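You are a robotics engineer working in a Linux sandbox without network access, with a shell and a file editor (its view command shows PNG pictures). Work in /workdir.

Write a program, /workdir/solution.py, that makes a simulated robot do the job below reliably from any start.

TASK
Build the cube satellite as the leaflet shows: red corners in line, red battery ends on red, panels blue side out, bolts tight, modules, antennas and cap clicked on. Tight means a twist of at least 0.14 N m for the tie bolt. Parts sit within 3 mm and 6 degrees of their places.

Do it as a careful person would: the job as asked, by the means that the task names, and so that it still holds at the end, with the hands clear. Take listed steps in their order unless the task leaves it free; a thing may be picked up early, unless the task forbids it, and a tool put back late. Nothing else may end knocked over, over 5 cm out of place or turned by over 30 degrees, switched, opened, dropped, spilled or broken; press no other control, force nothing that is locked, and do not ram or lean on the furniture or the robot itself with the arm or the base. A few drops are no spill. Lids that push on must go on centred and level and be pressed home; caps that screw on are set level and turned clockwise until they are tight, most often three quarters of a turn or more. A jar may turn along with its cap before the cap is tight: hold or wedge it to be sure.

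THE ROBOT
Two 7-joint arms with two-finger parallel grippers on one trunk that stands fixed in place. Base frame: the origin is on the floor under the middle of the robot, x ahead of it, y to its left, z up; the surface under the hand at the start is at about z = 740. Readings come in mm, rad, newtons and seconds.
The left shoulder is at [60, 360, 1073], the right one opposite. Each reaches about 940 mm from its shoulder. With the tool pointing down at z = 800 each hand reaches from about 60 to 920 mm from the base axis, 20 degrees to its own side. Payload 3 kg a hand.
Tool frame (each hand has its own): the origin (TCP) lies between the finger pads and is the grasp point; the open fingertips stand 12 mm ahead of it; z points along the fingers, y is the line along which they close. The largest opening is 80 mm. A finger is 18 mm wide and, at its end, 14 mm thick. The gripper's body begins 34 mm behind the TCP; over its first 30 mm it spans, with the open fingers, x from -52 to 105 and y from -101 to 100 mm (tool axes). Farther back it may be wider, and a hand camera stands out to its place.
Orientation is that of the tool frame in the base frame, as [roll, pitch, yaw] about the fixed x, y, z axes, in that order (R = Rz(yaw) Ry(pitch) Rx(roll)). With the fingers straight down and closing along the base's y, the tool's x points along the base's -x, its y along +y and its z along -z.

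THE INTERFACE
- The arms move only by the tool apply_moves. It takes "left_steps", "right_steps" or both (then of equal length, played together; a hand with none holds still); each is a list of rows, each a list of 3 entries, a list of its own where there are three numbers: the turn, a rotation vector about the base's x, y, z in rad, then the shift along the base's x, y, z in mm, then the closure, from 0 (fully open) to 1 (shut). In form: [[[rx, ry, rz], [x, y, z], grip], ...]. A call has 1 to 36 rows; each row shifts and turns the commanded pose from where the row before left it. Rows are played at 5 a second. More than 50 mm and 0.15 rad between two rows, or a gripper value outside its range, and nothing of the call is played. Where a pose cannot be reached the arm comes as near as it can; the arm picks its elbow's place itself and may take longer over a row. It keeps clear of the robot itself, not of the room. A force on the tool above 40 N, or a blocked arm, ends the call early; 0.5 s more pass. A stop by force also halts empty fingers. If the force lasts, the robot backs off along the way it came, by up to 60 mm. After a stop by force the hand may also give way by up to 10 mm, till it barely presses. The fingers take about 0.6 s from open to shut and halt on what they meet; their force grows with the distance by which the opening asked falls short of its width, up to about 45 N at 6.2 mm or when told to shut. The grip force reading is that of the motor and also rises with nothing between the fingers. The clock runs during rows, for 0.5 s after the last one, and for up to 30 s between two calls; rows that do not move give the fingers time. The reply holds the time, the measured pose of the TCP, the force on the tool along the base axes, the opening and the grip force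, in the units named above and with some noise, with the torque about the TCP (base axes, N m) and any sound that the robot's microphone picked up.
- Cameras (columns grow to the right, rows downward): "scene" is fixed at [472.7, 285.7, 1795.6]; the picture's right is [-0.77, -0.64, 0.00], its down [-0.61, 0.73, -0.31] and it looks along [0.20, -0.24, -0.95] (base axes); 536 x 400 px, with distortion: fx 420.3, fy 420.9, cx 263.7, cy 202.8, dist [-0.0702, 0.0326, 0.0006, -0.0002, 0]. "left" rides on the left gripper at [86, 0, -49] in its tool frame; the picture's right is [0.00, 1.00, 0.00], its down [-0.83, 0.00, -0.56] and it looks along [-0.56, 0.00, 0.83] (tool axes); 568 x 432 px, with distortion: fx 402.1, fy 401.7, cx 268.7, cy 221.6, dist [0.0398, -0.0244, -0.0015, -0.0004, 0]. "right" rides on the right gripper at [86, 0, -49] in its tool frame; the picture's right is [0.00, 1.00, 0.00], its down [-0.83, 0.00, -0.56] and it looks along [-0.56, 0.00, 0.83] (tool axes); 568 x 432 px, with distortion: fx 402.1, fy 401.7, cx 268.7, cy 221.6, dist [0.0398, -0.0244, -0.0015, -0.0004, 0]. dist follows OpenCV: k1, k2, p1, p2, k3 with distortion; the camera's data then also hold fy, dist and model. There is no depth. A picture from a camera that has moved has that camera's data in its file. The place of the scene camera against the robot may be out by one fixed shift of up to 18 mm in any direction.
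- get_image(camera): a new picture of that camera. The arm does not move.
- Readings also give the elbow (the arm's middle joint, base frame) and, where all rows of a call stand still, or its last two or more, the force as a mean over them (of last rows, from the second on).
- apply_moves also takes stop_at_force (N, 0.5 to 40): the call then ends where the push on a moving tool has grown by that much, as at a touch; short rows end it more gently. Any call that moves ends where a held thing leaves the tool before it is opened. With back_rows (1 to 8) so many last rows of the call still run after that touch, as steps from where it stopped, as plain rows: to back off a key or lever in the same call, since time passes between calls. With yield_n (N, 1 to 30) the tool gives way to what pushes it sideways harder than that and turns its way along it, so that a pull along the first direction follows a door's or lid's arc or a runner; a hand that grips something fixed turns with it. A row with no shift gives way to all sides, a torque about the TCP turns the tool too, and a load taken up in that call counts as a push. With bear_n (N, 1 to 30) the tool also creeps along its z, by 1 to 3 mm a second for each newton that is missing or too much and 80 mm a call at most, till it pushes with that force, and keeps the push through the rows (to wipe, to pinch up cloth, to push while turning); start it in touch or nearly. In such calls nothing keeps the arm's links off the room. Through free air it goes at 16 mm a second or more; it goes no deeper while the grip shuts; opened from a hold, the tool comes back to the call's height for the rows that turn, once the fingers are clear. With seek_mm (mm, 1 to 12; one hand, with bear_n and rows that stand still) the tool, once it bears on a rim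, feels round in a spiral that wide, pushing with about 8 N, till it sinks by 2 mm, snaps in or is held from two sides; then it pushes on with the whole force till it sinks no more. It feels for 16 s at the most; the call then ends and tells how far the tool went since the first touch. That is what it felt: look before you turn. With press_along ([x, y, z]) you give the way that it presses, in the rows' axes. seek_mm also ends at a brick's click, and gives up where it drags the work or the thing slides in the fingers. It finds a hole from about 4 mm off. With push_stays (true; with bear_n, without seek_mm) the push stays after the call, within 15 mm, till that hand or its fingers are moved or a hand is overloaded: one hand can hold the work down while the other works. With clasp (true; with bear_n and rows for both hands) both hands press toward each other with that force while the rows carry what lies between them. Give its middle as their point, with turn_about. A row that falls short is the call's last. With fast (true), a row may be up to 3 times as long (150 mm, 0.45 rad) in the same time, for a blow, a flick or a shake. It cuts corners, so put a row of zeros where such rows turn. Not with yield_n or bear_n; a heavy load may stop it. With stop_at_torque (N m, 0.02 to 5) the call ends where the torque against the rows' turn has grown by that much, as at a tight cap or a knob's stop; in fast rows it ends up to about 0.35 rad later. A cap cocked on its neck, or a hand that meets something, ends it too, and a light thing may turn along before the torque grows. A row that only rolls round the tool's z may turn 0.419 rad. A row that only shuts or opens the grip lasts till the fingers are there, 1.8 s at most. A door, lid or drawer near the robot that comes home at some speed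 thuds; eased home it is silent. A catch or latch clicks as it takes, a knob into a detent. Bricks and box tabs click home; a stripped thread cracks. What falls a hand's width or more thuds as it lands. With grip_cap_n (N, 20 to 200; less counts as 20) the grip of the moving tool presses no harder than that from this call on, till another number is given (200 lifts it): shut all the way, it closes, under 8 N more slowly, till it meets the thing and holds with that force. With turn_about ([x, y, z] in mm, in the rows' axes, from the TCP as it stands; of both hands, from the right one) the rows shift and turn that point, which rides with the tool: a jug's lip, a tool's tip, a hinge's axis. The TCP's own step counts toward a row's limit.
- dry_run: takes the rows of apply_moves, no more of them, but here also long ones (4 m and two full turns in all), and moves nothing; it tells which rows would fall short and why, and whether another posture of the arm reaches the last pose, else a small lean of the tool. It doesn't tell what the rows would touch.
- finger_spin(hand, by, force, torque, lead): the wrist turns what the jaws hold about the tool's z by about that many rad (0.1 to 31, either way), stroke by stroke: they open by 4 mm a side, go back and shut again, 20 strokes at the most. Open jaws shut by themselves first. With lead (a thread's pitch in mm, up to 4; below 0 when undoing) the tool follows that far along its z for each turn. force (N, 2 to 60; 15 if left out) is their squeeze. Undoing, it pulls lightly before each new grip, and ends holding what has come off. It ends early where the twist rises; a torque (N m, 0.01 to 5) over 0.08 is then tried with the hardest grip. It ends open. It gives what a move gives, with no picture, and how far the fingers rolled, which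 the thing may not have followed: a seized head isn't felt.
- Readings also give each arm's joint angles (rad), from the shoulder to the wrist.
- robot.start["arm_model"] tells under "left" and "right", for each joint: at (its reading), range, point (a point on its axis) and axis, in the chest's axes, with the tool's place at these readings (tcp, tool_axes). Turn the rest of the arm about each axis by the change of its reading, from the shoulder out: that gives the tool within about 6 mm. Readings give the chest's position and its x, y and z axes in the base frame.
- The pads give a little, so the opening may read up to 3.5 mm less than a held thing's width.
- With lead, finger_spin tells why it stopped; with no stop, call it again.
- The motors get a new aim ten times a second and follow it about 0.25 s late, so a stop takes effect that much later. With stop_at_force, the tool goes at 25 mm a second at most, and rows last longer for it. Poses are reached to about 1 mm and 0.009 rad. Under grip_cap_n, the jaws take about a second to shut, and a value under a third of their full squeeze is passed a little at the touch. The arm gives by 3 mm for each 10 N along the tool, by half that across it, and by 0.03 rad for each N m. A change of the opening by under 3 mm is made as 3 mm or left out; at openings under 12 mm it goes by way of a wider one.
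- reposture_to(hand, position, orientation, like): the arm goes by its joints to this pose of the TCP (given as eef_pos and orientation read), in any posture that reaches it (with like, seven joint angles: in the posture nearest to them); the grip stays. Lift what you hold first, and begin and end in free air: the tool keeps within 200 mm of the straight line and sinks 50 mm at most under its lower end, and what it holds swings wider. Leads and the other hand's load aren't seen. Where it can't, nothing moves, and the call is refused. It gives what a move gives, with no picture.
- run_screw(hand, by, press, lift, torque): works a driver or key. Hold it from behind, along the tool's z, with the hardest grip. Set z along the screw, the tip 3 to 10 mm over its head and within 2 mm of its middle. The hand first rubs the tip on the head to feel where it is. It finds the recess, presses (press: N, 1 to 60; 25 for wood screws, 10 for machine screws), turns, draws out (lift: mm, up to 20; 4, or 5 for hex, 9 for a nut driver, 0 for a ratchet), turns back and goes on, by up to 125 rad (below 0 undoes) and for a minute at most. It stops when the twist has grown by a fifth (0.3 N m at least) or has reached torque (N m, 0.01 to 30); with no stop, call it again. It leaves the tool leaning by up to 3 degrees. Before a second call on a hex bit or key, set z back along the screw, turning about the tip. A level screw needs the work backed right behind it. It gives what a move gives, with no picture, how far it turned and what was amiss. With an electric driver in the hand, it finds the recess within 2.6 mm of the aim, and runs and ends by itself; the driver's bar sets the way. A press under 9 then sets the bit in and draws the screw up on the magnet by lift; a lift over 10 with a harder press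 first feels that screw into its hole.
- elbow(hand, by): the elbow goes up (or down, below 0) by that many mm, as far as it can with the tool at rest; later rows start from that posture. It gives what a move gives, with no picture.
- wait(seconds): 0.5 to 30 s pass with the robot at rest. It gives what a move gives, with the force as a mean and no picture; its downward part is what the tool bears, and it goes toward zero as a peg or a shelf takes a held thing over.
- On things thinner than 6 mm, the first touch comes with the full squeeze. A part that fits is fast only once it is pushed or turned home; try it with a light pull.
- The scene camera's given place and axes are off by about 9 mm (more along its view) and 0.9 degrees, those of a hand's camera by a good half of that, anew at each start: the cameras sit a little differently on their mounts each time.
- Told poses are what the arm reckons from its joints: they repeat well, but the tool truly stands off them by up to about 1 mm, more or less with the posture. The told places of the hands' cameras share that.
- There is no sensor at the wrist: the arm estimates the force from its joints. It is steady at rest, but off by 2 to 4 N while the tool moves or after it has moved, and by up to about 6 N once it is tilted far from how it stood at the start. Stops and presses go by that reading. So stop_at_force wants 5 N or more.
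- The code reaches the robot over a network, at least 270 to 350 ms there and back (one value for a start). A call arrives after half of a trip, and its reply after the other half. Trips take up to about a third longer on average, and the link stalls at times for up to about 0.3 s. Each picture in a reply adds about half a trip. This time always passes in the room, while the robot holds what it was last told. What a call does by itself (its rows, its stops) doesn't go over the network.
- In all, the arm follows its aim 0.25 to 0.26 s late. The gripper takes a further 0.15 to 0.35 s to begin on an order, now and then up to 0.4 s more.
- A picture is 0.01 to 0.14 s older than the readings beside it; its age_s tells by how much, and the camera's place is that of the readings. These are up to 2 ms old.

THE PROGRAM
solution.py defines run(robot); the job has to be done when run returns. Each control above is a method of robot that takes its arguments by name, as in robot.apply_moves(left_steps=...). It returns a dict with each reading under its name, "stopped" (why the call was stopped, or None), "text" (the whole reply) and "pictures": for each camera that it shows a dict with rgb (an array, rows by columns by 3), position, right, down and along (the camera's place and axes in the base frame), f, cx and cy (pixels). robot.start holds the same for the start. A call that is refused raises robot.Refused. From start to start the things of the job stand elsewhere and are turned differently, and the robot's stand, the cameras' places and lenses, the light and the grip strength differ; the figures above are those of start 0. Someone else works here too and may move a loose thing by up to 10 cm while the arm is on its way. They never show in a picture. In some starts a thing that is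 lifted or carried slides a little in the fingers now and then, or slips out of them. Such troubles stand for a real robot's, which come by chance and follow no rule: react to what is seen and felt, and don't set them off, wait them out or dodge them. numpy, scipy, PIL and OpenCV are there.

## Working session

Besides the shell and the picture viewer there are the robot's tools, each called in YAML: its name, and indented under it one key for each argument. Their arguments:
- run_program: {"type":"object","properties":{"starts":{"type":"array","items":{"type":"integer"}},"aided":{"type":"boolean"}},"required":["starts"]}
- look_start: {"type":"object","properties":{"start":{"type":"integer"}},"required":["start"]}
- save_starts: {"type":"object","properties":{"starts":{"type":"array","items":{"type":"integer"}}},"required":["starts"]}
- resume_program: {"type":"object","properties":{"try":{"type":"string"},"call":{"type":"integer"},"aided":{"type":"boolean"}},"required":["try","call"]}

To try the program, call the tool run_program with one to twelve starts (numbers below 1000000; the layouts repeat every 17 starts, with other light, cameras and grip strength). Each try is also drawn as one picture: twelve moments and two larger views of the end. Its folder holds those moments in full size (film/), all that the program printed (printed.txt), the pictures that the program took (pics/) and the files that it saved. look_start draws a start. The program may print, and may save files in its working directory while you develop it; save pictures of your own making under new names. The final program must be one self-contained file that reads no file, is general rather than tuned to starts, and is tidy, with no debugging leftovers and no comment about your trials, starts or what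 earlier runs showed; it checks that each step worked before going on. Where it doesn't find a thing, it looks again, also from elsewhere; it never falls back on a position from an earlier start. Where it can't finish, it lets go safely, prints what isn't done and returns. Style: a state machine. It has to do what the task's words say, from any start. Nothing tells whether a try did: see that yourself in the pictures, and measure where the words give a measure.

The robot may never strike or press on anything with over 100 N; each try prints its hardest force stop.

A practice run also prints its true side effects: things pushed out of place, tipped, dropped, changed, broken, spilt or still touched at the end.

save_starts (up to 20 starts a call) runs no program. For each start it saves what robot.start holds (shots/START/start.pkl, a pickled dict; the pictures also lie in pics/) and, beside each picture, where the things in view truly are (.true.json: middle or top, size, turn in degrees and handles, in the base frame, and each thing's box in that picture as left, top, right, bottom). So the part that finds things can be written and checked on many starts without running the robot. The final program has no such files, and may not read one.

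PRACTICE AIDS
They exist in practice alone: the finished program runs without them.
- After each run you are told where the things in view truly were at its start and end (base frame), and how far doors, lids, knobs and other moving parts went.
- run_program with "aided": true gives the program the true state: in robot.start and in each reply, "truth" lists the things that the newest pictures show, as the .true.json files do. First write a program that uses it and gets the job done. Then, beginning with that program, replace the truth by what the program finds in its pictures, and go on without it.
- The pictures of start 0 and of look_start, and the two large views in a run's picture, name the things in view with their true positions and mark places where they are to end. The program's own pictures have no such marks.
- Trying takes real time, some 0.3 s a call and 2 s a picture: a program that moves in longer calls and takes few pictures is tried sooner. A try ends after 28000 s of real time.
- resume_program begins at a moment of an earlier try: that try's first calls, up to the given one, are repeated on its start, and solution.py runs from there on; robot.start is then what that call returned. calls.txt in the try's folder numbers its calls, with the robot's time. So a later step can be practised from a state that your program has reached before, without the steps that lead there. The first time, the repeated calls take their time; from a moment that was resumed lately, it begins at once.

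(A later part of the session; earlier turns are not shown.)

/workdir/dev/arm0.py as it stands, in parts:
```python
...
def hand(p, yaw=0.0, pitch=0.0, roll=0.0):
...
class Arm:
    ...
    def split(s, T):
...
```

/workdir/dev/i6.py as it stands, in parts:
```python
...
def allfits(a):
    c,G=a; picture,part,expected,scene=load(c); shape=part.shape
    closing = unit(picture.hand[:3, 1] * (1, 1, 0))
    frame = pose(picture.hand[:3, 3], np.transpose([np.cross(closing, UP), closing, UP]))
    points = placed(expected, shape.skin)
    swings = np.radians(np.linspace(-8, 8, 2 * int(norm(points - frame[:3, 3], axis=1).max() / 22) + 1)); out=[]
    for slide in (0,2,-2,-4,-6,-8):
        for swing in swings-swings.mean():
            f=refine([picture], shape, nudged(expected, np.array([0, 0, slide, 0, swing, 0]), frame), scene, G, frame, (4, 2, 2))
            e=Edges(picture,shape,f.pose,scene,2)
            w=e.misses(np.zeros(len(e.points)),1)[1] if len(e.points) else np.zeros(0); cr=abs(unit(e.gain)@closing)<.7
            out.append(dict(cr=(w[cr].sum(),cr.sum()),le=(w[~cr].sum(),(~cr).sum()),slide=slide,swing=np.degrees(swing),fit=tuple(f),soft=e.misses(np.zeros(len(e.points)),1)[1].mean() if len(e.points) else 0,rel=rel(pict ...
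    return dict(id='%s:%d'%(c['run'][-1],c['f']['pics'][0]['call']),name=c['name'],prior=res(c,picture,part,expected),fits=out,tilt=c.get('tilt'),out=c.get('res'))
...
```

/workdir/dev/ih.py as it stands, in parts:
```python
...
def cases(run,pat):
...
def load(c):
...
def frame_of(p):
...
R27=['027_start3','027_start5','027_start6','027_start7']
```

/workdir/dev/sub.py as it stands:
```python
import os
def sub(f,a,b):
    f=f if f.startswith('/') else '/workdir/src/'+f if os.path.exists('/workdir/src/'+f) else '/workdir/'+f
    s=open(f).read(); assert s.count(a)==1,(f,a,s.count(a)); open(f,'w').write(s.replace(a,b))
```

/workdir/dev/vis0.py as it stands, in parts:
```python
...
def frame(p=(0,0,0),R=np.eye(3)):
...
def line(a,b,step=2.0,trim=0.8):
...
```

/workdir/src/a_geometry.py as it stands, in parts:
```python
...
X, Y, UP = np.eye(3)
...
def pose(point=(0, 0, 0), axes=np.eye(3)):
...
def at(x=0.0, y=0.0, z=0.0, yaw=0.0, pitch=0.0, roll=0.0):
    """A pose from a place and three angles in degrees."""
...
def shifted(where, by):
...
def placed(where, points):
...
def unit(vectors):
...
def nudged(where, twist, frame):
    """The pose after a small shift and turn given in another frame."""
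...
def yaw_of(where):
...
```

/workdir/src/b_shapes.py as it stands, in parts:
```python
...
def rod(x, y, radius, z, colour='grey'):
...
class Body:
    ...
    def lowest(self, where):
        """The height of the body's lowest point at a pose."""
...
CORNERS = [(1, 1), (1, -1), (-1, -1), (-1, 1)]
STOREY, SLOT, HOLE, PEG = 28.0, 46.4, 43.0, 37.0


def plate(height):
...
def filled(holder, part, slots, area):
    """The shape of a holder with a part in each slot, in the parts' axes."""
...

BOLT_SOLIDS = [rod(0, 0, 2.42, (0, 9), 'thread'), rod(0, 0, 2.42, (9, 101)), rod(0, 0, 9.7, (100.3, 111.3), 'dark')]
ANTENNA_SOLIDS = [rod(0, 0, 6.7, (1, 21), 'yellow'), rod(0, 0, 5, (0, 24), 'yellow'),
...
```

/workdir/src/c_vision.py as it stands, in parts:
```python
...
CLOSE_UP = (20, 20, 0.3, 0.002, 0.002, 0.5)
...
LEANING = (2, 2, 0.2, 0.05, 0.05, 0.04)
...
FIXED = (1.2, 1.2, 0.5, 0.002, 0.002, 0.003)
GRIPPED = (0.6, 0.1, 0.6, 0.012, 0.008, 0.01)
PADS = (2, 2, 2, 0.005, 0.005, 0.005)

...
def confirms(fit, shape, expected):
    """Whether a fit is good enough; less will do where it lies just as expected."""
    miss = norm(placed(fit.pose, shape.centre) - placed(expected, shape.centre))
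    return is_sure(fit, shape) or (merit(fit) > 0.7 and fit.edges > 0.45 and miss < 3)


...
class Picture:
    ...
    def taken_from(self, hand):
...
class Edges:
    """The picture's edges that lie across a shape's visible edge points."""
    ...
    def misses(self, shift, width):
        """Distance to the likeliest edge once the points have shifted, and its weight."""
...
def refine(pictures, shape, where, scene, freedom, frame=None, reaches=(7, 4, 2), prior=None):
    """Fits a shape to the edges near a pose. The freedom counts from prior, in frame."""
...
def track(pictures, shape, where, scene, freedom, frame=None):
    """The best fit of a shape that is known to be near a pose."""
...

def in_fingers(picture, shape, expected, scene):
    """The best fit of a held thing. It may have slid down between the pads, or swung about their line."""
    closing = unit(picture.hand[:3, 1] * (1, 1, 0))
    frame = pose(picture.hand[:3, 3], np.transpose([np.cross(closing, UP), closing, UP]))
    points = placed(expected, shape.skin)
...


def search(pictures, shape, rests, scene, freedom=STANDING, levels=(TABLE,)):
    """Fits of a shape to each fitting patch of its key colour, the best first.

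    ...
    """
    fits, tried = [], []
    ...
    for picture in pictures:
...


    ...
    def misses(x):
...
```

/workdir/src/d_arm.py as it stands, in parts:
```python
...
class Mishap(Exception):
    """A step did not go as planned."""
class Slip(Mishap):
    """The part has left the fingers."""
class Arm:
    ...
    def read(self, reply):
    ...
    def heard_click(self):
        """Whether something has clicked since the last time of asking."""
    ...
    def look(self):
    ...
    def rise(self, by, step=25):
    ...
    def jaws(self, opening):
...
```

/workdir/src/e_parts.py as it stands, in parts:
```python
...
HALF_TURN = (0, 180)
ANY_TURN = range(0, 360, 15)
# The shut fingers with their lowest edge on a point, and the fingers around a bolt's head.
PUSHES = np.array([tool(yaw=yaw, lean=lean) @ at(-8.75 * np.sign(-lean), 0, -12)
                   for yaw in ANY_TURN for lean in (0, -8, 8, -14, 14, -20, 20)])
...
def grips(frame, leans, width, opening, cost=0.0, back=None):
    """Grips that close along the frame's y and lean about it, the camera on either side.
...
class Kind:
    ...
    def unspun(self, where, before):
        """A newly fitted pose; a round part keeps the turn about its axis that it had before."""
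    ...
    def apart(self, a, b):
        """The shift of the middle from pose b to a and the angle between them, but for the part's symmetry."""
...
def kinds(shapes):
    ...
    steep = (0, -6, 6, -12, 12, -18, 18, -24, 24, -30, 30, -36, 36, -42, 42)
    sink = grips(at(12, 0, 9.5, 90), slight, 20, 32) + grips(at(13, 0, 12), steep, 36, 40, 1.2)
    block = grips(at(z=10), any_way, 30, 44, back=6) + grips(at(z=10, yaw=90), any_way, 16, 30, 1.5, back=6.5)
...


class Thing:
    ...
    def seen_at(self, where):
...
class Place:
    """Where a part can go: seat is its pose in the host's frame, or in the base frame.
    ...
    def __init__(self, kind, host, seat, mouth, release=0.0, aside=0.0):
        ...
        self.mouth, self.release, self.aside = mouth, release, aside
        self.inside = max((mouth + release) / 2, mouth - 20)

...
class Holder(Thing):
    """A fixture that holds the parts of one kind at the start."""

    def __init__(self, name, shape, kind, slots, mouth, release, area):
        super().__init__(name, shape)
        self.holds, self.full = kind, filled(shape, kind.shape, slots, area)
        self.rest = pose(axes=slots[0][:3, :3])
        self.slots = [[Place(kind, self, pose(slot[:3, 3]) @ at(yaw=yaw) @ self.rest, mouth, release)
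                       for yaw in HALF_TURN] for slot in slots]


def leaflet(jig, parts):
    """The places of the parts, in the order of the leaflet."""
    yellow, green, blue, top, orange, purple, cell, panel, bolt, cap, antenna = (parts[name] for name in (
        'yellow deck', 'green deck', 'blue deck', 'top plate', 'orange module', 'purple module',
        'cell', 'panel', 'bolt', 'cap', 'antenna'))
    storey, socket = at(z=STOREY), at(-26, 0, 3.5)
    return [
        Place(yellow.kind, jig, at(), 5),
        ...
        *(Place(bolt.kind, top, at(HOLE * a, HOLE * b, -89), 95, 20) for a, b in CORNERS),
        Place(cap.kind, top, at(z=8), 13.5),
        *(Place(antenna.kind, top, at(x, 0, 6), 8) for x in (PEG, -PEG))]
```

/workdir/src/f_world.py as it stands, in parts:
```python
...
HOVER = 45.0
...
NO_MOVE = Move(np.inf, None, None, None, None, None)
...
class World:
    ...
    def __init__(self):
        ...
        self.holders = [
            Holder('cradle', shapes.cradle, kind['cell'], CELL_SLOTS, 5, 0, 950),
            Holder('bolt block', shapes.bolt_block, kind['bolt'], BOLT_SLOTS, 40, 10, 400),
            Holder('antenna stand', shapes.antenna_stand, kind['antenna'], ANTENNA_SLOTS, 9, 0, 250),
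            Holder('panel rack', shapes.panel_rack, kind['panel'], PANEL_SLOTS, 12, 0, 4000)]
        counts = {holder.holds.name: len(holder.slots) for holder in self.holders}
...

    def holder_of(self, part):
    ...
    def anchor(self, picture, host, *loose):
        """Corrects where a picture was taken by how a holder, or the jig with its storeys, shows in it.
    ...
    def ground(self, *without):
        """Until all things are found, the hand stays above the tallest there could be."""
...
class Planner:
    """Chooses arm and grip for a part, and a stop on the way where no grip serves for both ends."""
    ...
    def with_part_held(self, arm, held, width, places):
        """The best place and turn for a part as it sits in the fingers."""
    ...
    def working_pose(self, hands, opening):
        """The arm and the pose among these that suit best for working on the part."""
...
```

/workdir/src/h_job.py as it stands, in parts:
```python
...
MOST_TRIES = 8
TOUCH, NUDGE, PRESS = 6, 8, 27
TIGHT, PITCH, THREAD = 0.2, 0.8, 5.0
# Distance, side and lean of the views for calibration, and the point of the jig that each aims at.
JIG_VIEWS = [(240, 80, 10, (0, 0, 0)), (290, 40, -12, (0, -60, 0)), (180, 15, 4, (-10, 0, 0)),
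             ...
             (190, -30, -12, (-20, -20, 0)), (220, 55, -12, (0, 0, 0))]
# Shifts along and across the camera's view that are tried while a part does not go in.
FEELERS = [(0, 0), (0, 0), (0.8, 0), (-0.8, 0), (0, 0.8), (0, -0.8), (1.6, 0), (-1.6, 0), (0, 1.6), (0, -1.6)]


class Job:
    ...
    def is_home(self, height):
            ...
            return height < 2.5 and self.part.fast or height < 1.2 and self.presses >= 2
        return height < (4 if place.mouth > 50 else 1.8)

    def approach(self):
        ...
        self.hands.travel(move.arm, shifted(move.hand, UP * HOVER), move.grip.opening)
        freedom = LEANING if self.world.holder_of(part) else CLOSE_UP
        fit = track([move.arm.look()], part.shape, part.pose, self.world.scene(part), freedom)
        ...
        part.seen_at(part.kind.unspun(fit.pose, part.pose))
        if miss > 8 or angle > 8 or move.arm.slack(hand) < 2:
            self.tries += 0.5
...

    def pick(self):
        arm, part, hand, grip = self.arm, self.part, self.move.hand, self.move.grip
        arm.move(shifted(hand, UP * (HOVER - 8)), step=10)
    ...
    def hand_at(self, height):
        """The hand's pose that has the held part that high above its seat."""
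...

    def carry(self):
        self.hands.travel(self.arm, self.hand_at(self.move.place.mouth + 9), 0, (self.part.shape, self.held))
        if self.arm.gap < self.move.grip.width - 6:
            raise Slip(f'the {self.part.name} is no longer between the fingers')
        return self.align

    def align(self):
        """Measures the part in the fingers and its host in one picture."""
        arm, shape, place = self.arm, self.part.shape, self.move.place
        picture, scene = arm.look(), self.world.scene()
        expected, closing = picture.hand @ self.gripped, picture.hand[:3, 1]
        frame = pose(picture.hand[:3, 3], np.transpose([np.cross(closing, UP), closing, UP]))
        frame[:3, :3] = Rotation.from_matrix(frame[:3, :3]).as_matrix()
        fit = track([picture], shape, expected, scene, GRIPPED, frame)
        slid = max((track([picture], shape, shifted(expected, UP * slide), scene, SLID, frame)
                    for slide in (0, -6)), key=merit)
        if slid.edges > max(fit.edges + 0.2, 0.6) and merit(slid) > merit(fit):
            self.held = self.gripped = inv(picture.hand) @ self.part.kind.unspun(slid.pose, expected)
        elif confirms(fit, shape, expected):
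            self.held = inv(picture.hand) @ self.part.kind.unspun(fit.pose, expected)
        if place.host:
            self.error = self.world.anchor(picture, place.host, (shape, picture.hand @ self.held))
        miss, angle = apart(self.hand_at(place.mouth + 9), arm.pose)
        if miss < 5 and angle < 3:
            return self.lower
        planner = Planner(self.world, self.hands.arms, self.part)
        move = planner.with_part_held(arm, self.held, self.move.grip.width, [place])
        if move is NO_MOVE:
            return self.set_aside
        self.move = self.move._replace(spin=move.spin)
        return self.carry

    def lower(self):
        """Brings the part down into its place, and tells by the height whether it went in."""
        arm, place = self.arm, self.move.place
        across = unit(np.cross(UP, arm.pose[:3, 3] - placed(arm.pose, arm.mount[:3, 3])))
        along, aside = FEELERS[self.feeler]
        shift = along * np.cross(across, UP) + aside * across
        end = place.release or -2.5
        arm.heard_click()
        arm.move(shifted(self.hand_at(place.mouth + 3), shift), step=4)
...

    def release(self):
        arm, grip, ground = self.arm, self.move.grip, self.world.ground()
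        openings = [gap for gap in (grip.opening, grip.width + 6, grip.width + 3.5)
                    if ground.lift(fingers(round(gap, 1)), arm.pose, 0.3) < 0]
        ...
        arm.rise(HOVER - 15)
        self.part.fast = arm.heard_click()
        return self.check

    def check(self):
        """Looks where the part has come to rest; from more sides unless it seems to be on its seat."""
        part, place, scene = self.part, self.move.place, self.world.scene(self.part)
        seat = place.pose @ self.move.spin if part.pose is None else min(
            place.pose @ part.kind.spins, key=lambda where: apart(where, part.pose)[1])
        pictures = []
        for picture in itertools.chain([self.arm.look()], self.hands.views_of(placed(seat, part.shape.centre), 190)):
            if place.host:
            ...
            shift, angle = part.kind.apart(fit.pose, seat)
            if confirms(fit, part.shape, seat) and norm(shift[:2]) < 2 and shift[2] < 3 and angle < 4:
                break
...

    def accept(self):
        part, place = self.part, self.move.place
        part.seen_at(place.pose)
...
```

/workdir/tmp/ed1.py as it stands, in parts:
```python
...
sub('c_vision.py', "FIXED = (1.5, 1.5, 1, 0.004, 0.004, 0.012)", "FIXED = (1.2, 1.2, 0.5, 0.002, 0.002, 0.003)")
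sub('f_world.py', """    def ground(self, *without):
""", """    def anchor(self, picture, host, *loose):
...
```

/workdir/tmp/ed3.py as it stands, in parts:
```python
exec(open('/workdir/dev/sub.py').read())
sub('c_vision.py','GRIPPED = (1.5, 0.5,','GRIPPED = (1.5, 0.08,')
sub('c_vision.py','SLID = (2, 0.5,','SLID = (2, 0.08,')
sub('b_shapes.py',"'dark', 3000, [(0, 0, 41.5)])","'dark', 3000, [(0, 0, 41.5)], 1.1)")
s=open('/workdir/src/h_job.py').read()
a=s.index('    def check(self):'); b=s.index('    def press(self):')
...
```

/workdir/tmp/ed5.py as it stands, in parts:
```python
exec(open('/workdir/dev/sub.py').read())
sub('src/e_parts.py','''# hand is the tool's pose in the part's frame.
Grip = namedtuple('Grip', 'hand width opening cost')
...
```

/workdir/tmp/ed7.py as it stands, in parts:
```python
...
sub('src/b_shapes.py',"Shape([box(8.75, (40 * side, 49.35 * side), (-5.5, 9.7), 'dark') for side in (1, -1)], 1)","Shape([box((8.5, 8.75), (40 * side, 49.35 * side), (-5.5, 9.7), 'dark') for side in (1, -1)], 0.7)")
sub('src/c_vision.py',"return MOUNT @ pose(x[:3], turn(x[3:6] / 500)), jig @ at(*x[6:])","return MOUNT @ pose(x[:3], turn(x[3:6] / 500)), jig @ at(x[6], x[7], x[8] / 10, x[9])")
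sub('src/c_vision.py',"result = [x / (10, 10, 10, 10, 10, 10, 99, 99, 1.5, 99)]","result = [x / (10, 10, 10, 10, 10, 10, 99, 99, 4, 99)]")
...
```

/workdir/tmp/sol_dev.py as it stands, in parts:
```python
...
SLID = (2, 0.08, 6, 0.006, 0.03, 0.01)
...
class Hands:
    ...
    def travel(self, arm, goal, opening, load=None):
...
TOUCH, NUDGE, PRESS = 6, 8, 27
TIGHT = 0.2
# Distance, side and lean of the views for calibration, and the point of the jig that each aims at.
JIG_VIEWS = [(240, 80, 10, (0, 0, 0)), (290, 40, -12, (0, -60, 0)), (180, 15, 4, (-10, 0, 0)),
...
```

View /workdir/tmp/m.png

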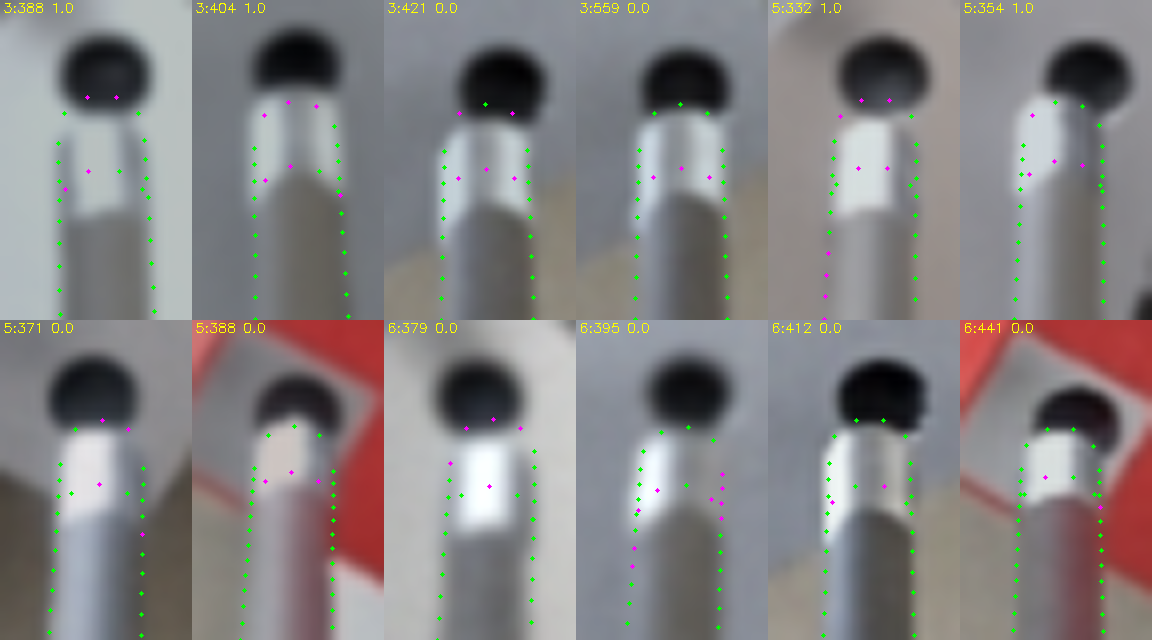

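```bash
cd /workdir; python3 - <<'E'
exec(open('/workdir/dev/sub.py').read())
sub('b_shapes.py',"rod(0, 0, 2.42, (0, 9), 'thread'), rod(0, 0, 2.42, (9, 101))","rod(0, 0, 2.42, (0.7, 12), 'thread'), rod(0, 0, 2.42, (12, 101))")
s=open('dev/i6.py').read()
s=s.replace("swings = np.radians(np.linspace(-8, 8, 2 * int(norm(points - frame[:3, 3], axis=1).max() / 22) + 1))","swings = np.radians(np.arange(-7.5,8,1.5) if frame[2,3]-points[:,2].min()>50 else [0.])")
open('dev/i6.py','w').write(s)
E
OMP_NUM_THREADS=1 python3 dev/i6.py "[(0.4,0.1,0.3,0.012,0.006,0.01),(0.5,0.1,0.5,0.012,0.012,0.01)]"; python3 dev/i7.py
```

```text
66
(0.4, 0.1, 0.3) (0.7, 10, 0.15, 0.01) | ora x-0.57±0.77 z±0.76 | pan x0.06±1.05 z±0.95 | bol x0.08±1.03 z±0.45 | cel x-0.54±0.53 z±0.58 | yel x-0.14±0.47 z±0.44
     7 3:337p0/2(4.0) 5:245p0/2(1.0) 5:298p0/-3(5.0) 6:330p2/1(1.0) 7:295p0/-1(2.0) 3:388b0/3(1.0) 5:354b0/1(1.0)
(0.4, 0.1, 0.3) (0.7, 10, 0.15, 0.02) | ora x-0.57±0.77 z±0.76 | pan x0.06±1.05 z±0.95 | bol x-0.16±0.45 z±0.45 | cel x-0.54±0.53 z±0.58 | yel x-0.14±0.47 z±0.44
     6 3:337p0/2(4.0) 5:245p0/2(1.0) 5:298p0/-3(5.0) 6:330p2/1(1.0) 7:295p0/-1(2.0) 5:354b0/1(1.0)
(0.4, 0.1, 0.3) (0.85, 10, 0.15, 0.015) | ora x-0.57±0.77 z±0.76 | pan x0.01±0.99 z±1.41 | bol x0.08±1.03 z±0.45 | cel x-0.54±0.53 z±0.58 | yel x-0.14±0.47 z±0.44
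     7 3:337p-4/2(4.0) 5:245p0/2(1.0) 5:298p0/-3(5.0) 6:330p2/1(1.0) 7:295p0/-1(2.0) 3:388b0/3(1.0) 5:354b0/1(1.0)
(0.4, 0.1, 0.3) (0.85, 10, 0.22, 0.015) | ora x-0.57±0.77 z±0.76 | pan x0.05±1.06 z±0.81 | bol x0.08±1.03 z±0.45 | cel x-0.54±0.53 z±0.58 | yel x-0.14±0.47 z±0.44
     6 3:337p0/2(4.0) 5:245p0/2(1.0) 5:298p0/-3(5.0) 7:295p0/-1(2.0) 3:388b0/3(1.0) 5:354b0/1(1.0)
(0.5, 0.1, 0.5) (0.7, 10, 0.15, 0.01) | ora x-0.50±0.77 z±0.78 | pan x-0.13±1.03 z±0.82 | bol x-0.35±0.48 z±0.44 | cel x-0.47±0.48 z±0.60 | yel x-0.13±0.46 z±0.43
     5 3:337p0/-2(4.0) 5:245p0/2(1.0) 5:298p0/-3(5.0) 6:330p2/1(1.0) 7:295p0/-1(2.0)
(0.5, 0.1, 0.5) (0.7, 10, 0.15, 0.02) | ora x-0.50±0.77 z±0.78 | pan x-0.08±1.08 z±0.82 | bol x-0.35±0.48 z±0.44 | cel x-0.47±0.48 z±0.60 | yel x-0.13±0.46 z±0.43
     4 3:337p0/-2(4.0) 5:245p0/2(1.0) 5:298p0/-3(5.0) 6:330p2/1(1.0)
(0.5, 0.1, 0.5) (0.85, 10, 0.15, 0.015) | ora x-0.50±0.77 z±0.78 | pan x-0.13±1.03 z±0.82 | bol x-0.35±0.48 z±0.44 | cel x-0.47±0.48 z±0.60 | yel x-0.13±0.46 z±0.43
     5 3:337p0/-2(4.0) 5:245p0/2(1.0) 5:298p0/-3(5.0) 6:330p2/1(1.0) 7:295p0/-1(2.0)
(0.5, 0.1, 0.5) (0.85, 10, 0.22, 0.015) | ora x-0.50±0.77 z±0.78 | pan x-0.13±1.03 z±0.82 | bol x-0.35±0.48 z±0.44 | cel x-0.47±0.48 z±0.60 | yel x-0.13±0.46 z±0.43
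     5 3:337p0/-2(4.0) 5:245p0/2(1.0) 5:298p0/-3(5.0) 6:330p2/1(1.0) 7:295p0/-1(2.0)
```

```bash
cd /workdir; cat > dev/i9.py <<'E'
exec(open('/workdir/dev/ih.py').read())
for run in R27:
  L=open(f'/workdir/runs/{run}/out.txt').read().split('\n')
  for c in cases(run,'orange|purple'):
    p,part,T0,scene=load(c); call=c['f']['pics'][0]['call']
    T=refine([p],part.shape,T0,scene,(2,.3,2,.012,.003,.01),frame_of(p),(4,2,2)).pose; held=inv(p.hand)@T
    l=[x for x in L if x.strip().startswith('#%d '%(call+2))][0]; xyz=np.array(re.search(r'\((\S+ \S+ \S+)',l)[1].split(),float)
    i=[k for k,x in enumerate(L) if '#%d look'%call in x][0]; tr=[x for x in L[i:i+9] if 'truth' in x][0].split(']')[1].split()[:2]
    if abs(xyz[0]-744)>9: continue
    m=placed(pose(xyz,p.hand[:3,:3])@held,[(0,0,0)])[0]; d=m-(744,99.7,0)-c['err']; t=c['truth']+xyz-p.hand[:3,3]
    print(run[-1],call,c['name'][0],'mine off',d[:2].round(1),'truth off',(t[:2]-(744,100)).round(1),'yaw %.1f'%((yaw_of(T)+90)%180-90),tr,c['res'][:2])
E
python3 dev/i9.py
```

```text
3 136 o mine off [-1.1 -0.1] truth off [-0.5 -0.7] yaw 0.4 ['-89.0', '0'] BL
3 140 o mine off [-0.8  0.4] truth off [ 0.1 -0.1] yaw -0.0 ['-90.0', '0'] in
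3 176 p mine off [-0.7  0.1] truth off [-1.  -0.8] yaw -0.2 ['-90.0', '0'] BL
3 180 p mine off [-1.2  0.2] truth off [-1.2  0.3] yaw -0.2 ['-90.0', '0'] BL
3 184 p mine off [ 0.9 -0.1] truth off [ 0.5 -0.2] yaw -0.2 ['-90.0', '0'] in
5 149 o mine off [-3.6  0.6] truth off [-2.5 -0.1] yaw -0.2 ['-90.0', '0'] BL
5 153 o mine off [0.4 0.8] truth off [ 0.7 -0.6] yaw 0.3 ['-90.0', '0'] BL
5 157 o mine off [2.1 0.1] truth off [ 2.1 -0.7] yaw 0.2 ['-90.0', '1'] BL
5 161 o mine off [ 0.6 -0.4] truth off [ 0.9 -1.1] yaw -0.2 ['-90.0', '1'] in
5 198 p mine off [-0.3  0.1] truth off [-0.5 -1.2] yaw 0.2 ['-90.0', '1'] BL
5 202 p mine off [-0.2  0.2] truth off [-0.5 -0.8] yaw 0.1 ['-90.0', '1'] in
6 138 o mine off [-0.7 -0.5] truth off [ 0.1 -1.1] yaw -0.1 ['-90.0', '0'] BL
6 142 o mine off [-1.3 -0.5] truth off [-1.3 -1. ] yaw -0.1 ['-90.0', '0'] BL
6 146 o mine off [-0.3 -0.8] truth off [-0.1 -1.2] yaw -0.1 ['-90.0', '1'] BL
6 150 o mine off [-0.3  0.3] truth off [-0.1 -0.1] yaw -0.1 ['-90.0', '0'] BL
6 154 o mine off [-0.8  0. ] truth off [-0.3  0. ] yaw 0.0 ['-90.0', '1'] BL
6 158 o mine off [-0.8 -0.4] truth off [-0.7 -1. ] yaw -0.0 ['-90.0', '0'] BL
6 162 o mine off [ 1.6 -0.1] truth off [ 2.4 -0.8] yaw -0.0 ['-90.0', '0'] BL
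6 166 o mine off [-1.5 -0. ] truth off [-1.1 -0.2] yaw -0.0 ['-90.0', '1'] BL
6 170 o mine off [-0.8  1.1] truth off [-0.4  0.3] yaw -0.0 ['-90.0', '0'] BL
6 174 o mine off [-0.6 -1. ] truth off [ 0.3 -1.2] yaw -0.0 ['-90.0', '1'] BL
6 194 o mine off [-0.5  0.1] truth off [-0.5  0. ] yaw -0.2 ['-90.0', '1'] in
6 231 p mine off [1.3 0.4] truth off [-0.3  0.1] yaw -0.2 ['-90.0', '0'] BL
6 235 p mine off [-1.5  0.3] truth off [-1.7  0.2] yaw -0.1 ['-90.0', '0'] BL
6 239 p mine off [-0.5 -0.2] truth off [-0.1 -0.5] yaw 0.0 ['-90.0', '0'] BL
6 243 p mine off [-1.5 -0. ] truth off [-0.9 -0.9] yaw -0.1 ['-90.0', '0'] BL
6 247 p mine off [-1.2  0.5] truth off [-0.7 -0.2] yaw -0.1 ['-90.0', '0'] BL
6 251 p mine off [-0.8 -0.4] truth off [-1.1 -1. ] yaw -0.1 ['-90.0', '0'] BL
6 255 p mine off [ 0. -0.] truth off [ 0.1 -0.4] yaw -0.1 ['-90.0', '0'] in
7 146 o mine off [-3.3  0.6] truth off [-2.6 -0.1] yaw -0.2 ['-90.0', '0'] BL
7 150 o mine off [-3.7 -0.1] truth off [-2.7 -0.5] yaw -0.1 ['-90.0', '0'] BL
7 154 o mine off [-2.8  0.2] truth off [-2.3 -0.5] yaw -0.1 ['-90.0', '0'] BL
7 158 o mine off [-4.3  0.4] truth off [-3.5  0.5] yaw -0.2 ['-90.0', '1'] BL
7 162 o mine off [-2.9  0.6] truth off [-2.1  0.6] yaw -0.0 ['-90.0', '0'] BL
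7 166 o mine off [-3.6 -0.1] truth off [-3.3  0.2] yaw 0.3 ['-90.0', '0'] BL
7 170 o mine off [-2.3  0.4] truth off [-1.4  0.3] yaw -0.0 ['-90.0', '0'] BL
7 174 o mine off [-4.7  0.2] truth off [-4.5 -0.3] yaw -0.1 ['-90.0', '0'] BL
7 178 o mine off [-3.1  2. ] truth off [-2.4  2. ] yaw -0.0 ['-90.0', '0'] BL
7 182 o mine off [-3.5 -1.1] truth off [-3.  -1.2] yaw -0.0 ['-90.0', '0'] BL
7 202 o mine off [-0.9  0.4] truth off [-0.1 -0. ] yaw 0.0 ['-90.0', '1'] in
7 268 p mine off [-2.   0.2] truth off [-0.5 -0.1] yaw -0.2 ['90.0', '1'] BL
7 272 p mine off [-1.7  0.6] truth off [-0.1  0.2] yaw 0.3 ['90.0', '1'] in
```

```bash
cd /workdir; grep -h "plan cell\|MISHAP" runs/027_start[3567]/out.txt | cut -c1-190 | head -50
```

```text
  plan cell (609.1 -70.1 755.0 y0.3 t90.0) left cost 1.3 w 18 pick (607.4 -70.1 761.3 y-90 l-15) put (801.2 100.0 790.0 y-90 l-0) to (799.7 100.0 774.0 y-0.0 t90.0) FINAL
  plan cell (651.1 -69.8 755.0 y0.3 t90.0) left cost 3.5 w 64 pick (651.1 -69.8 761.5 y0 l-0) put (609.1 -70.0 761.5 y0 l0) to (609.1 -70.1 755.0 y0.3 t90.0) RELAY
  plan cell (608.4 -69.9 754.1 y-0.4 t89.8) left cost 1.9 w 18 pick (606.1 -71.0 762.6 y-88 l25) put (739.2 98.8 792.3 y-90 l20) to (740.7 100.0 774.0 y-0.0 t90.0) FINAL
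  !! MISHAP Mishap the hand did not arrive
  !! MISHAP Mishap no grip takes the bolt to its place
  !! MISHAP Mishap no grip takes the bolt to its place
  !! MISHAP Mishap no grip takes the bolt to its place
  !! MISHAP Mishap no grip takes the bolt to its place
  !! MISHAP Mishap no grip takes the bolt to its place
  !! MISHAP Mishap no grip takes the bolt to its place
  !! MISHAP Mishap no grip takes the bolt to its place
  !! MISHAP Mishap no grip takes the bolt to its place
  plan cell (609.3 -70.4 755.0 y-0.3 t90.0) left cost 1.4 w 18 pick (607.7 -70.4 761.3 y-90 l-15) put (801.6 99.9 790.0 y-90 l-0) to (800.1 99.9 774.0 y0.1 t90.0) FINAL
  plan cell (651.3 -70.6 755.0 y-0.3 t90.0) left cost 3.6 w 64 pick (651.3 -70.6 761.5 y-0 l-0) put (609.3 -70.4 761.5 y-0 l-0) to (609.3 -70.4 755.0 y-0.3 t90.0) RELAY
  plan cell (608.9 -71.7 754.6 y0.1 t89.3) left cost 1.3 w 18 pick (606.9 -72.2 762.2 y-88 l18) put (739.6 99.2 791.3 y-90 l10) to (741.1 99.8 774.0 y0.1 t90.0) FINAL
  !! MISHAP Mishap the fingers met something above the cell
  plan cell (609.7 -72.1 754.6 y0.5 t90.4) left cost 1.9 w 18 pick (607.7 -71.6 762.2 y-91 l-18) put (739.6 100.4 791.3 y-90 l-10) to (741.1 99.8 774.0 y0.1 t90.0) FINAL
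  !! MISHAP Mishap the fingers met something above the cell
  plan cell (610.6 -73.0 754.6 y0.6 t89.9) left cost 1.9 w 18 pick (608.4 -74.3 763.1 y-87 l25) put (739.6 98.6 792.3 y-90 l20) to (741.1 99.8 774.0 y0.1 t90.0) FINAL
  !! MISHAP Mishap a bolt is not tight
  !! MISHAP Mishap a bolt is not tight
  !! MISHAP Mishap a bolt is not tight
  !! MISHAP Mishap a bolt is not tight
  !! MISHAP Mishap a bolt is not tight
  !! MISHAP Mishap a bolt is not tight
  !! MISHAP Mishap a bolt is not tight
  !! MISHAP Mishap a bolt is not tight
  plan cell (609.2 -69.4 755.0 y-0.1 t90.0) left cost 1.3 w 18 pick (607.5 -69.4 761.3 y-90 l15) put (801.0 99.7 790.0 y-90 l-0) to (799.5 99.7 774.0 y-0.0 t90.0) FINAL
  plan cell (651.2 -69.4 755.0 y-0.1 t90.0) left cost 3.5 w 64 pick (651.2 -69.4 761.5 y-0 l-0) put (609.2 -69.4 761.5 y-0 l0) to (609.2 -69.4 755.0 y-0.1 t90.0) RELAY
  plan cell (608.0 -70.2 754.9 y-0.1 t90.0) left cost 1.1 w 18 pick (606.4 -70.2 761.1 y-90 l15) put (739.0 99.7 790.0 y-90 l-0) to (740.5 99.7 774.0 y-0.0 t90.0) FINAL
  !! MISHAP Mishap a bolt is not tight
  !! MISHAP Mishap a bolt is not tight
  !! MISHAP Mishap a bolt is not tight
  !! MISHAP Mishap a bolt is not tight
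  !! MISHAP Mishap a bolt is not tight
  !! MISHAP Mishap a bolt is not tight
  !! MISHAP Mishap a bolt is not tight
  !! MISHAP Mishap a bolt is not tight
  plan cell (608.9 -69.2 755.0 y1.0 t90.0) left cost 1.2 w 18 pick (607.2 -69.3 761.3 y-89 l15) put (800.5 100.1 790.0 y-90 l-0) to (799.0 100.1 774.0 y-0.0 t90.0) FINAL
  plan cell (650.9 -68.5 755.0 y1.0 t90.0) left cost 3.5 w 64 pick (650.9 -68.5 761.5 y1 l-0) put (608.9 -69.2 761.5 y1 l0) to (608.9 -69.2 755.0 y1.0 t90.0) RELAY
  plan cell (608.1 -69.6 754.8 y1.1 t90.0) left cost 1.3 w 18 pick (606.1 -70.2 762.3 y-88 l18) put (738.5 99.5 791.3 y-90 l10) to (740.0 100.1 774.0 y-0.0 t90.0) FINAL
  !! MISHAP Mishap the fingers met something above the blue deck
  !! MISHAP Mishap the fingers met something above the blue deck
  !! MISHAP Mishap the fingers met something above the blue deck
  !! MISHAP Mishap the fingers met something above the blue deck
  !! MISHAP Mishap the fingers met something above the blue deck
  !! MISHAP Mishap no grip takes the panel to its place
  !! MISHAP Mishap no grip takes the panel to its place
  !! MISHAP Mishap no grip takes the panel to its place
  !! MISHAP Mishap the panel is not where it was
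```

```bash
cd /workdir; python3 - <<'E'
exec(open('/workdir/dev/sub.py').read())
# ---- vision
s=open('src/c_vision.py').read()
a=s.index('def in_fingers('); b=s.index('def search(pictures,')
s=s[:a]+'''def in_fingers(pictures, shape, expected, scene):
    """The pose of a held thing. It may have slid between the pads or, if it is long, swung about their line.

    Both show in the edges that run along that line, so these count most.
    """
    hand = pictures[0].hand
    closing = unit(hand[:3, 1] * (1, 1, 0))
    frame = pose(hand[:3, 3], np.transpose([np.cross(closing, UP), closing, UP]))

    def rated(where, doubt):
        where = refine(pictures, shape, where, scene, GRIPPED, frame, (4, 2, 2)).pose
        edges = [Edges(picture, shape, where, scene, 2) for picture in pictures]
        weights = np.concatenate([some.misses(np.zeros(len(some.points)), 1)[1] for some in edges])
        telling = abs(unit(np.vstack([some.gain for some in edges])) @ closing) < 0.7
        means = [(weights[group].sum() + 8) / (group.sum() + 16) for group in (telling, ~telling)]
        return 0.7 * means[0] + 0.3 * means[1] - doubt, where

    swings = np.arange(-7.5, 8, 1.5) if hand[2, 3] - shape.lowest(expected) > 50 else [0]
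    best = 0.3, expected
    for slide in (0, -2, -4, -6, -8, 2):
        if not slide or best[0] < 0.72:
            starts = [(nudged(expected, np.array([0, 0, slide, 0, np.radians(swing), 0]), frame),
                       0.015 * abs(swing) + 0.15 * bool(slide)) for swing in swings]
            best = max(best, *(rated(*start) for start in starts), key=lambda rating: rating[0])
    if best[0] < 0.55:
        far_off = rated(track(pictures, shape, expected, scene, SLID, frame).pose, 0.2)
        best = max(best, far_off, key=lambda rating: rating[0])
    return best[1]


'''+s[b:]
s=s.replace("GRIPPED = (0.6, 0.1, 0.6, 0.012, 0.008, 0.01)\n","GRIPPED = (0.5, 0.1, 0.5, 0.012, 0.012, 0.01)\nSLID = (5, 0.1, 6, 0.012, 0.12, 0.02)\n")
s=s.replace("fit.edges > 0.45 and miss < 3)","fit.edges > 0.45 and miss < 3.5)")
open('src/c_vision.py','w').write(s)
# ---- parts
sub('e_parts.py',"at(-8.75 * np.sign(-lean), 0, -12)","at(6 * np.sign(lean), 0, -12)")
sub('e_parts.py',"# The shut fingers with their lowest edge on a point,","# The shut fingers with the lower side of their tips on a point,")
sub('e_parts.py',"grips(at(13, 0, 12), steep, 36, 40, 1.2)","grips(at(20, 0, 12), steep, 36, 39, 1.2)")
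sub('e_parts.py',"self.inside = max((mouth + release) / 2, mouth - 20)","self.inside = min((mouth + release) / 2, release + 8)")
sub('e_parts.py','''    """A fixture that holds the parts of one kind at the start."""

    def __init__(self, name, shape, kind, slots, mouth, release, area):
        super().__init__(name, shape)
        self.holds, self.full = kind, filled(shape, kind.shape, slots, area)
''','''    """A fixture that holds the parts of one kind at the start. play is their freedom in a slot."""

    def __init__(self, name, shape, kind, slots, mouth, release, area, play):
        super().__init__(name, shape)
        self.holds, self.full, self.play = kind, filled(shape, kind.shape, slots, area), play
''')
sub('e_parts.py','''                       for yaw in HALF_TURN] for slot in slots]
''','''                       for yaw in HALF_TURN] for slot in slots]

    def seat_of(self, part):
        """The pose of the seat in which a part stands, or None."""
        for place in itertools.chain(*self.slots):
            shift, angle = part.kind.apart(part.pose, place.pose)
            if norm(shift) < 8 and angle < 10:
                return part.kind.unspun(place.pose, part.pose)
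        return None
''')
sub('e_parts.py',"Place(cap.kind, top, at(z=8), 13.5)","Place(cap.kind, top, at(z=10), 11.5)")
sub('f_world.py','''CELL_SLOTS, 5, 0, 950),''','''CELL_SLOTS, 5, 0, 950, (0.3, 2, 0.03, 0.002, 0.002, 0.01)),''')
sub('f_world.py','''BOLT_SLOTS, 40, 10, 400),''','''BOLT_SLOTS, 40, 10, 400, LEANING),''')
sub('f_world.py','''ANTENNA_SLOTS, 9, 0, 250),''','''ANTENNA_SLOTS, 9, 0, 250,
                   (0.3, 0.3, 0.1, 0.03, 0.03, 0.001)),''')
sub('f_world.py','''PANEL_SLOTS, 12, 0, 4000)]''','''PANEL_SLOTS, 12, 0, 4000,
                   (0.08, 2, 0.08, 0.005, 0.05, 0.005))]''')
# ---- job
s=open('src/h_job.py').read()
s=s.replace('''# Shifts along and across the camera's view that are tried while a part does not go in.
FEELERS = [(0, 0), (0, 0), (0.8, 0), (-0.8, 0), (0, 0.8), (0, -0.8), (1.6, 0), (-1.6, 0), (0, 1.6), (0, -1.6)]
''','''# A spiral of shifts along and across the camera's view that are tried while a part does not go in.
FEELERS = [(0.33 * k ** 0.65 * np.cos(2.4 * k), 0.17 * k ** 0.65 * np.sin(2.4 * k)) for k in [0, *range(32)]]
''')
a=s.index("        freedom = LEANING if self.world.holder_of(part) else CLOSE_UP"); b=s.index("        if miss > 8 or angle > 8")
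s=s[:a]+'''        where = part.kind.unspun(self.close_look(move.arm.look()), part.pose)
        hand = where @ inv(part.pose) @ move.hand
        miss, angle = apart(hand, move.hand)
        part.seen_at(where)
'''+s[b:]
s=s.replace('''    def pick(self):
''','''    def close_look(self, picture):
        """The part's pose by a picture from nearby. One in a holder is measured against its seat."""
        part, holder, scene = self.part, self.world.holder_of(self.part), self.world.scene(self.part)
        seat = holder.seat_of(part) if holder else None
        if seat is not None:
            error = self.world.anchor(picture, holder)
            fit = track([picture], part.shape, seat, scene, holder.play, pose(seat[:3, 3], holder.pose[:3, :3]))
            return shifted(fit.pose if confirms(fit, part.shape, seat) else seat, error)
        fit = track([picture], part.shape, part.pose, scene, CLOSE_UP)
        if not confirms(fit, part.shape, part.pose):
            part.pose = None
            raise Mishap(f'the {part.name} is not where it was')
        return fit.pose

    def pick(self):
''')
a=s.index("    def carry(self):"); b=s.index("    def release(self):")
s=s[:a]+'''    def carry(self):
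        self.hands.travel(self.arm, self.hand_at(self.move.place.mouth + 17), 0, (self.part.shape, self.held))
        if self.arm.gap < self.move.grip.width - 6:
            raise Slip(f'the {self.part.name} is no longer between the fingers')
        return self.align

    def align(self):
        """Measures the part in the fingers before two backgrounds, and its host beside it."""
        arm, shape, place = self.arm, self.part.shape, self.move.place
        earlier = arm.look()
        arm.move(self.hand_at(place.mouth + 9), step=8)
        picture = arm.look()
        earlier.taken_from(picture.hand)
        expected = picture.hand @ self.gripped
        where = self.part.kind.unspun(in_fingers([picture, earlier], shape, expected, []), expected)
        self.held = inv(picture.hand) @ where
        if place.host:
            self.error = self.world.anchor(picture, place.host, (shape, where))
        miss, angle = apart(self.hand_at(place.mouth + 9), arm.pose)
        if miss < 5 and angle < 3:
            return self.lower
        planner = Planner(self.world, self.hands.arms, self.part)
        move = planner.with_part_held(arm, self.held, self.move.grip.width, [place])
        self.tries += 0.5
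        if move is NO_MOVE or self.tries > MOST_TRIES:
            return self.set_aside
        self.move = self.move._replace(spin=move.spin)
        return self.carry

    def lower(self):
        """Brings the part down into its place, and tells by the height whether it went in."""
        arm, place = self.arm, self.move.place
        across = unit(np.cross(UP, arm.pose[:3, 3] - placed(arm.pose, arm.mount[:3, 3])))
        along, aside = FEELERS[self.feeler]
        shift = along * np.cross(across, UP) + aside * across
        above, end = shifted(self.hand_at(place.mouth + 2.5), shift), place.release or -2.5
        arm.heard_click()
        arm.move(shifted(arm.aim, UP * (above[2, 3] - arm.aim[2, 3])), above, step=5)
        touched = arm.move(shifted(self.hand_at(max(place.mouth - 7, end)), shift), step=1.5, force=TOUCH)
        if not touched and end < place.mouth - 7:
            arm.move(shifted(self.hand_at(end), shift), step=2 if end < 0 else 4, force=TOUCH + 1)
        if place.mouth and arm.pose[2, 3] - self.hand_at(0)[2, 3] > place.inside:
            self.feeler += 1
            if self.feeler % 7 != 2 and self.feeler < len(FEELERS):
                return self.lower
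            arm.rise(self.hand_at(place.mouth + 17)[2, 3] - arm.aim[2, 3], step=6)
            return self.align if self.feeler < len(FEELERS) else self.set_aside
        if place in self.todo and place.kind.clicks and not place.release:
            arm.move(shifted(self.hand_at(-10), shift), step=1.5, force=PRESS)
        return self.release

'''+s[b:]
s=s.replace('''        self.part.fast = arm.heard_click()
        return self.check
''','''        self.part.fast = arm.heard_click()
        if place.host in self.world.holders:
            self.part.seen_at(place.pose @ self.move.spin)
            self.tries += 0.5
            return self.choose
        if place.kind.name == 'panel' and place.host:
            self.part.seen_at(place.above(place.release))
            return self.seat
        return self.check
''')
s=s.replace("        arm, grip, ground = self.arm, self.move.grip, self.world.ground()\n","        arm, grip, place, ground = self.arm, self.move.grip, self.move.place, self.world.ground()\n")
s=s.replace("norm(shift[:2]) < 2 and shift[2] < 3 and angle < 4:","norm(shift[:2]) < 2 and angle < 4 and shift[2] < place.leeway:")
s=s.replace('''    def accept(self):
''','''    def seat(self):
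        """Follows a panel down its grooves with the shut fingers, and feels where its top comes to rest."""
        part, place = self.part, self.move.place
        top = pose(placed(place.pose, (0, 0, part.shape.skin[:, 2].max())))
        hands = np.concatenate([shifted(top, aside * place.pose[:3, 1]) @ PUSHES for aside in (0, -12, 12)])
        crosswise = abs(hands[:, :3, 1] @ place.pose[:3, 0]) > 0.6
        arm, hand = Planner(self.world, self.hands.arms, part).working_pose(shifted(hands[crosswise], -UP * 5), 0)
        self.hands.travel(arm, shifted(hand, UP * (place.release + 20)), 0)
        touched = arm.move(hand, step=3, force=NUDGE + 3 * self.presses)
        height = arm.pose[2, 3] - hand[2, 3] - 5
        arm.rise(HOVER, step=15)
        arm.jaws(50)
        self.presses += 1
        if abs(height) < 3:
            return self.accept
        if touched and height > 0 and self.presses < 4:
            return self.seat
        part.pose = None
        raise Mishap('a panel is not down in its grooves')

    def accept(self):
''')
s=s.replace("        return height < (4 if place.mouth > 50 else 1.8)","        return height < place.leeway")
open('src/h_job.py','w').write(s)
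sub('e_parts.py','''release + 8)
''','''release + 8)
        self.leeway = THREAD + 2 if kind.name == 'bolt' else 1.8
''')
sub('h_job.py',"TIGHT, PITCH, THREAD = 0.2, 0.8, 5.0\n","TIGHT = 0.2\n")
sub('b_shapes.py',"STOREY, SLOT, HOLE, PEG = 28.0, 46.4, 43.0, 37.0\n","STOREY, SLOT, HOLE, PEG = 28.0, 46.4, 43.0, 37.0\nPITCH, THREAD = 0.8, 5.0\n")
E
grep -h "rests.*vs seat" runs/027_start[356]/out.txt | cut -c1-110 | awk 'NR%2==0' | head -40
```

```text
  rests (799.2 99.9 773.6 y0.3 t90.7) vs seat [-0.4 -0.1 -0.4] 0.7 fast False
  rests (741.3 99.8 773.4 y-0.3 t90.8) vs seat [ 0.7 -0.2 -0.6] 0.9 fast False
  rests (743.4 100.2 795.7 y180.0 t0.0) vs seat [-0.8  0.2  2.2] 0.0 fast False
  rests (770.3 100.1 818.2 y0.1 t0.0) vs seat [0.1 0.1 0.2] 0.1 fast False
  rests (744.7 99.9 821.8 y-0.0 t0.0) vs seat [ 0.5 -0.1  0.3] 0.0 fast True
  rests (821.0 -123.5 744.2 y0.3 t1.2) vs seat [1.6 0.4 0.3] 1.3 fast False
  rests (816.9 99.7 764.4 y180.0 t0.0) vs seat [ 0.3 -0.3  2.4] 0.0 fast False
  rests (724.9 100.0 764.4 y-0.0 t0.0) vs seat [ 1.1 -0.1  2.4] 0.0 fast False
  rests (812.7 142.8 759.6 y-15.0 t0.0) vs seat [-0.4 -0.2  2.6] 0.0 fast False
  rests (765.5 -108.8 717.8 y90.0 t58.6) vs seat [ 83.5  72.7 -52.8] 58.6 fast False
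  rests (770.6 100.7 761.9 y0.5 t0.1) vs seat [ 0.   0.9 -0.1] 0.4 fast False
  rests (608.9 -71.7 754.6 y0.1 t89.3) vs seat [-0.4 -1.2 -0.4] 0.8 fast False
  rests (770.8 99.2 790.4 y0.3 t0.0) vs seat [ 0.2 -0.6  0.4] 0.2 fast False
  rests (744.8 99.8 793.8 y0.1 t0.0) vs seat [0.3 0.  0.3] 0.0 fast True
  rests (743.7 100.0 824.0 y0.1 t0.0) vs seat [-0.9  0.2  2.5] 0.0 fast False
  rests (771.1 146.5 762.1 y-89.9 t0.0) vs seat [0.6 0.2 0.1] 0.1 fast False
  rests (816.9 100.1 762.2 y-179.9 t0.0) vs seat [-0.   0.2  0.2] 0.0 fast False
  rests (724.8 100.4 762.2 y0.1 t0.0) vs seat [0.6 0.7 0.2] 0.0 fast False
  rests (813.2 143.2 760.3 y-14.9 t0.0) vs seat [-0.3  0.4  3.3] 0.0 fast False
  rests (727.0 56.8 759.6 y30.1 t0.0) vs seat [-0.7 -0.   2.6] 0.0 fast False
  rests (727.7 56.0 754.6 y0.1 t0.0) vs seat [ 0.1 -0.8 -2.4] 0.0 fast False
  rests (727.8 57.7 754.7 y0.1 t0.0) vs seat [ 0.2  1.  -2.3] 0.0 fast False
  rests (726.9 56.4 756.9 y0.1 t0.0) vs seat [-0.7 -0.3 -0.1] 0.0 fast False
  rests (728.0 56.7 754.5 y0.1 t0.0) vs seat [ 0.4 -0.1 -2.5] 0.0 fast False
  rests (770.2 99.5 761.7 y-0.0 t0.0) vs seat [ 0.2 -0.2 -0.3] 0.0 fast False
  rests (608.0 -70.2 754.9 y-0.1 t90.0) vs seat [-1.2 -0.9 -0.1] 0.0 fast False
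  rests (770.3 99.5 790.2 y0.1 t0.0) vs seat [ 0.3 -0.2  0.2] 0.1 fast False
  rests (743.2 99.6 795.9 y-0.0 t0.0) vs seat [-0.8 -0.1  2.4] 0.0 fast False
  rests (770.1 99.5 818.1 y0.1 t0.0) vs seat [ 0.1 -0.2  0.1] 0.1 fast False
  rests (744.3 99.7 821.9 y-0.0 t0.0) vs seat [0.3 0.  0.4] 0.0 fast True
  rests (820.7 -216.8 746.6 y-179.9 t0.1) vs seat [ 0.4 -0.5  2.6] 0.0 fast False
  rests (769.9 53.6 764.5 y89.9 t0.0) vs seat [-0.1  0.3  2.5] 0.0 fast False
  rests (770.3 99.9 846.2 y0.1 t0.0) vs seat [0.3 0.2 0.2] 0.2 fast False
  rests (812.2 56.9 759.6 y15.0 t0.0) vs seat [-0.8  0.3  2.6] 0.0 fast False
  rests (728.0 56.9 759.7 y150.0 t0.0) vs seat [1.1 0.1 2.7] 0.0 fast False
  rests (812.3 143.6 754.7 y-0.0 t0.0) vs seat [-0.8  0.9 -2.3] 0.0 fast False
  rests (813.3 142.0 754.7 y-0.0 t0.0) vs seat [ 0.2 -0.7 -2.3] 0.0 fast False
  rests (812.8 143.9 756.8 y-0.0 t0.0) vs seat [-0.3  1.3 -0.2] 0.0 fast False
  rests (813.5 142.1 754.6 y-0.0 t0.0) vs seat [ 0.4 -0.5 -2.4] 0.0 fast False
```

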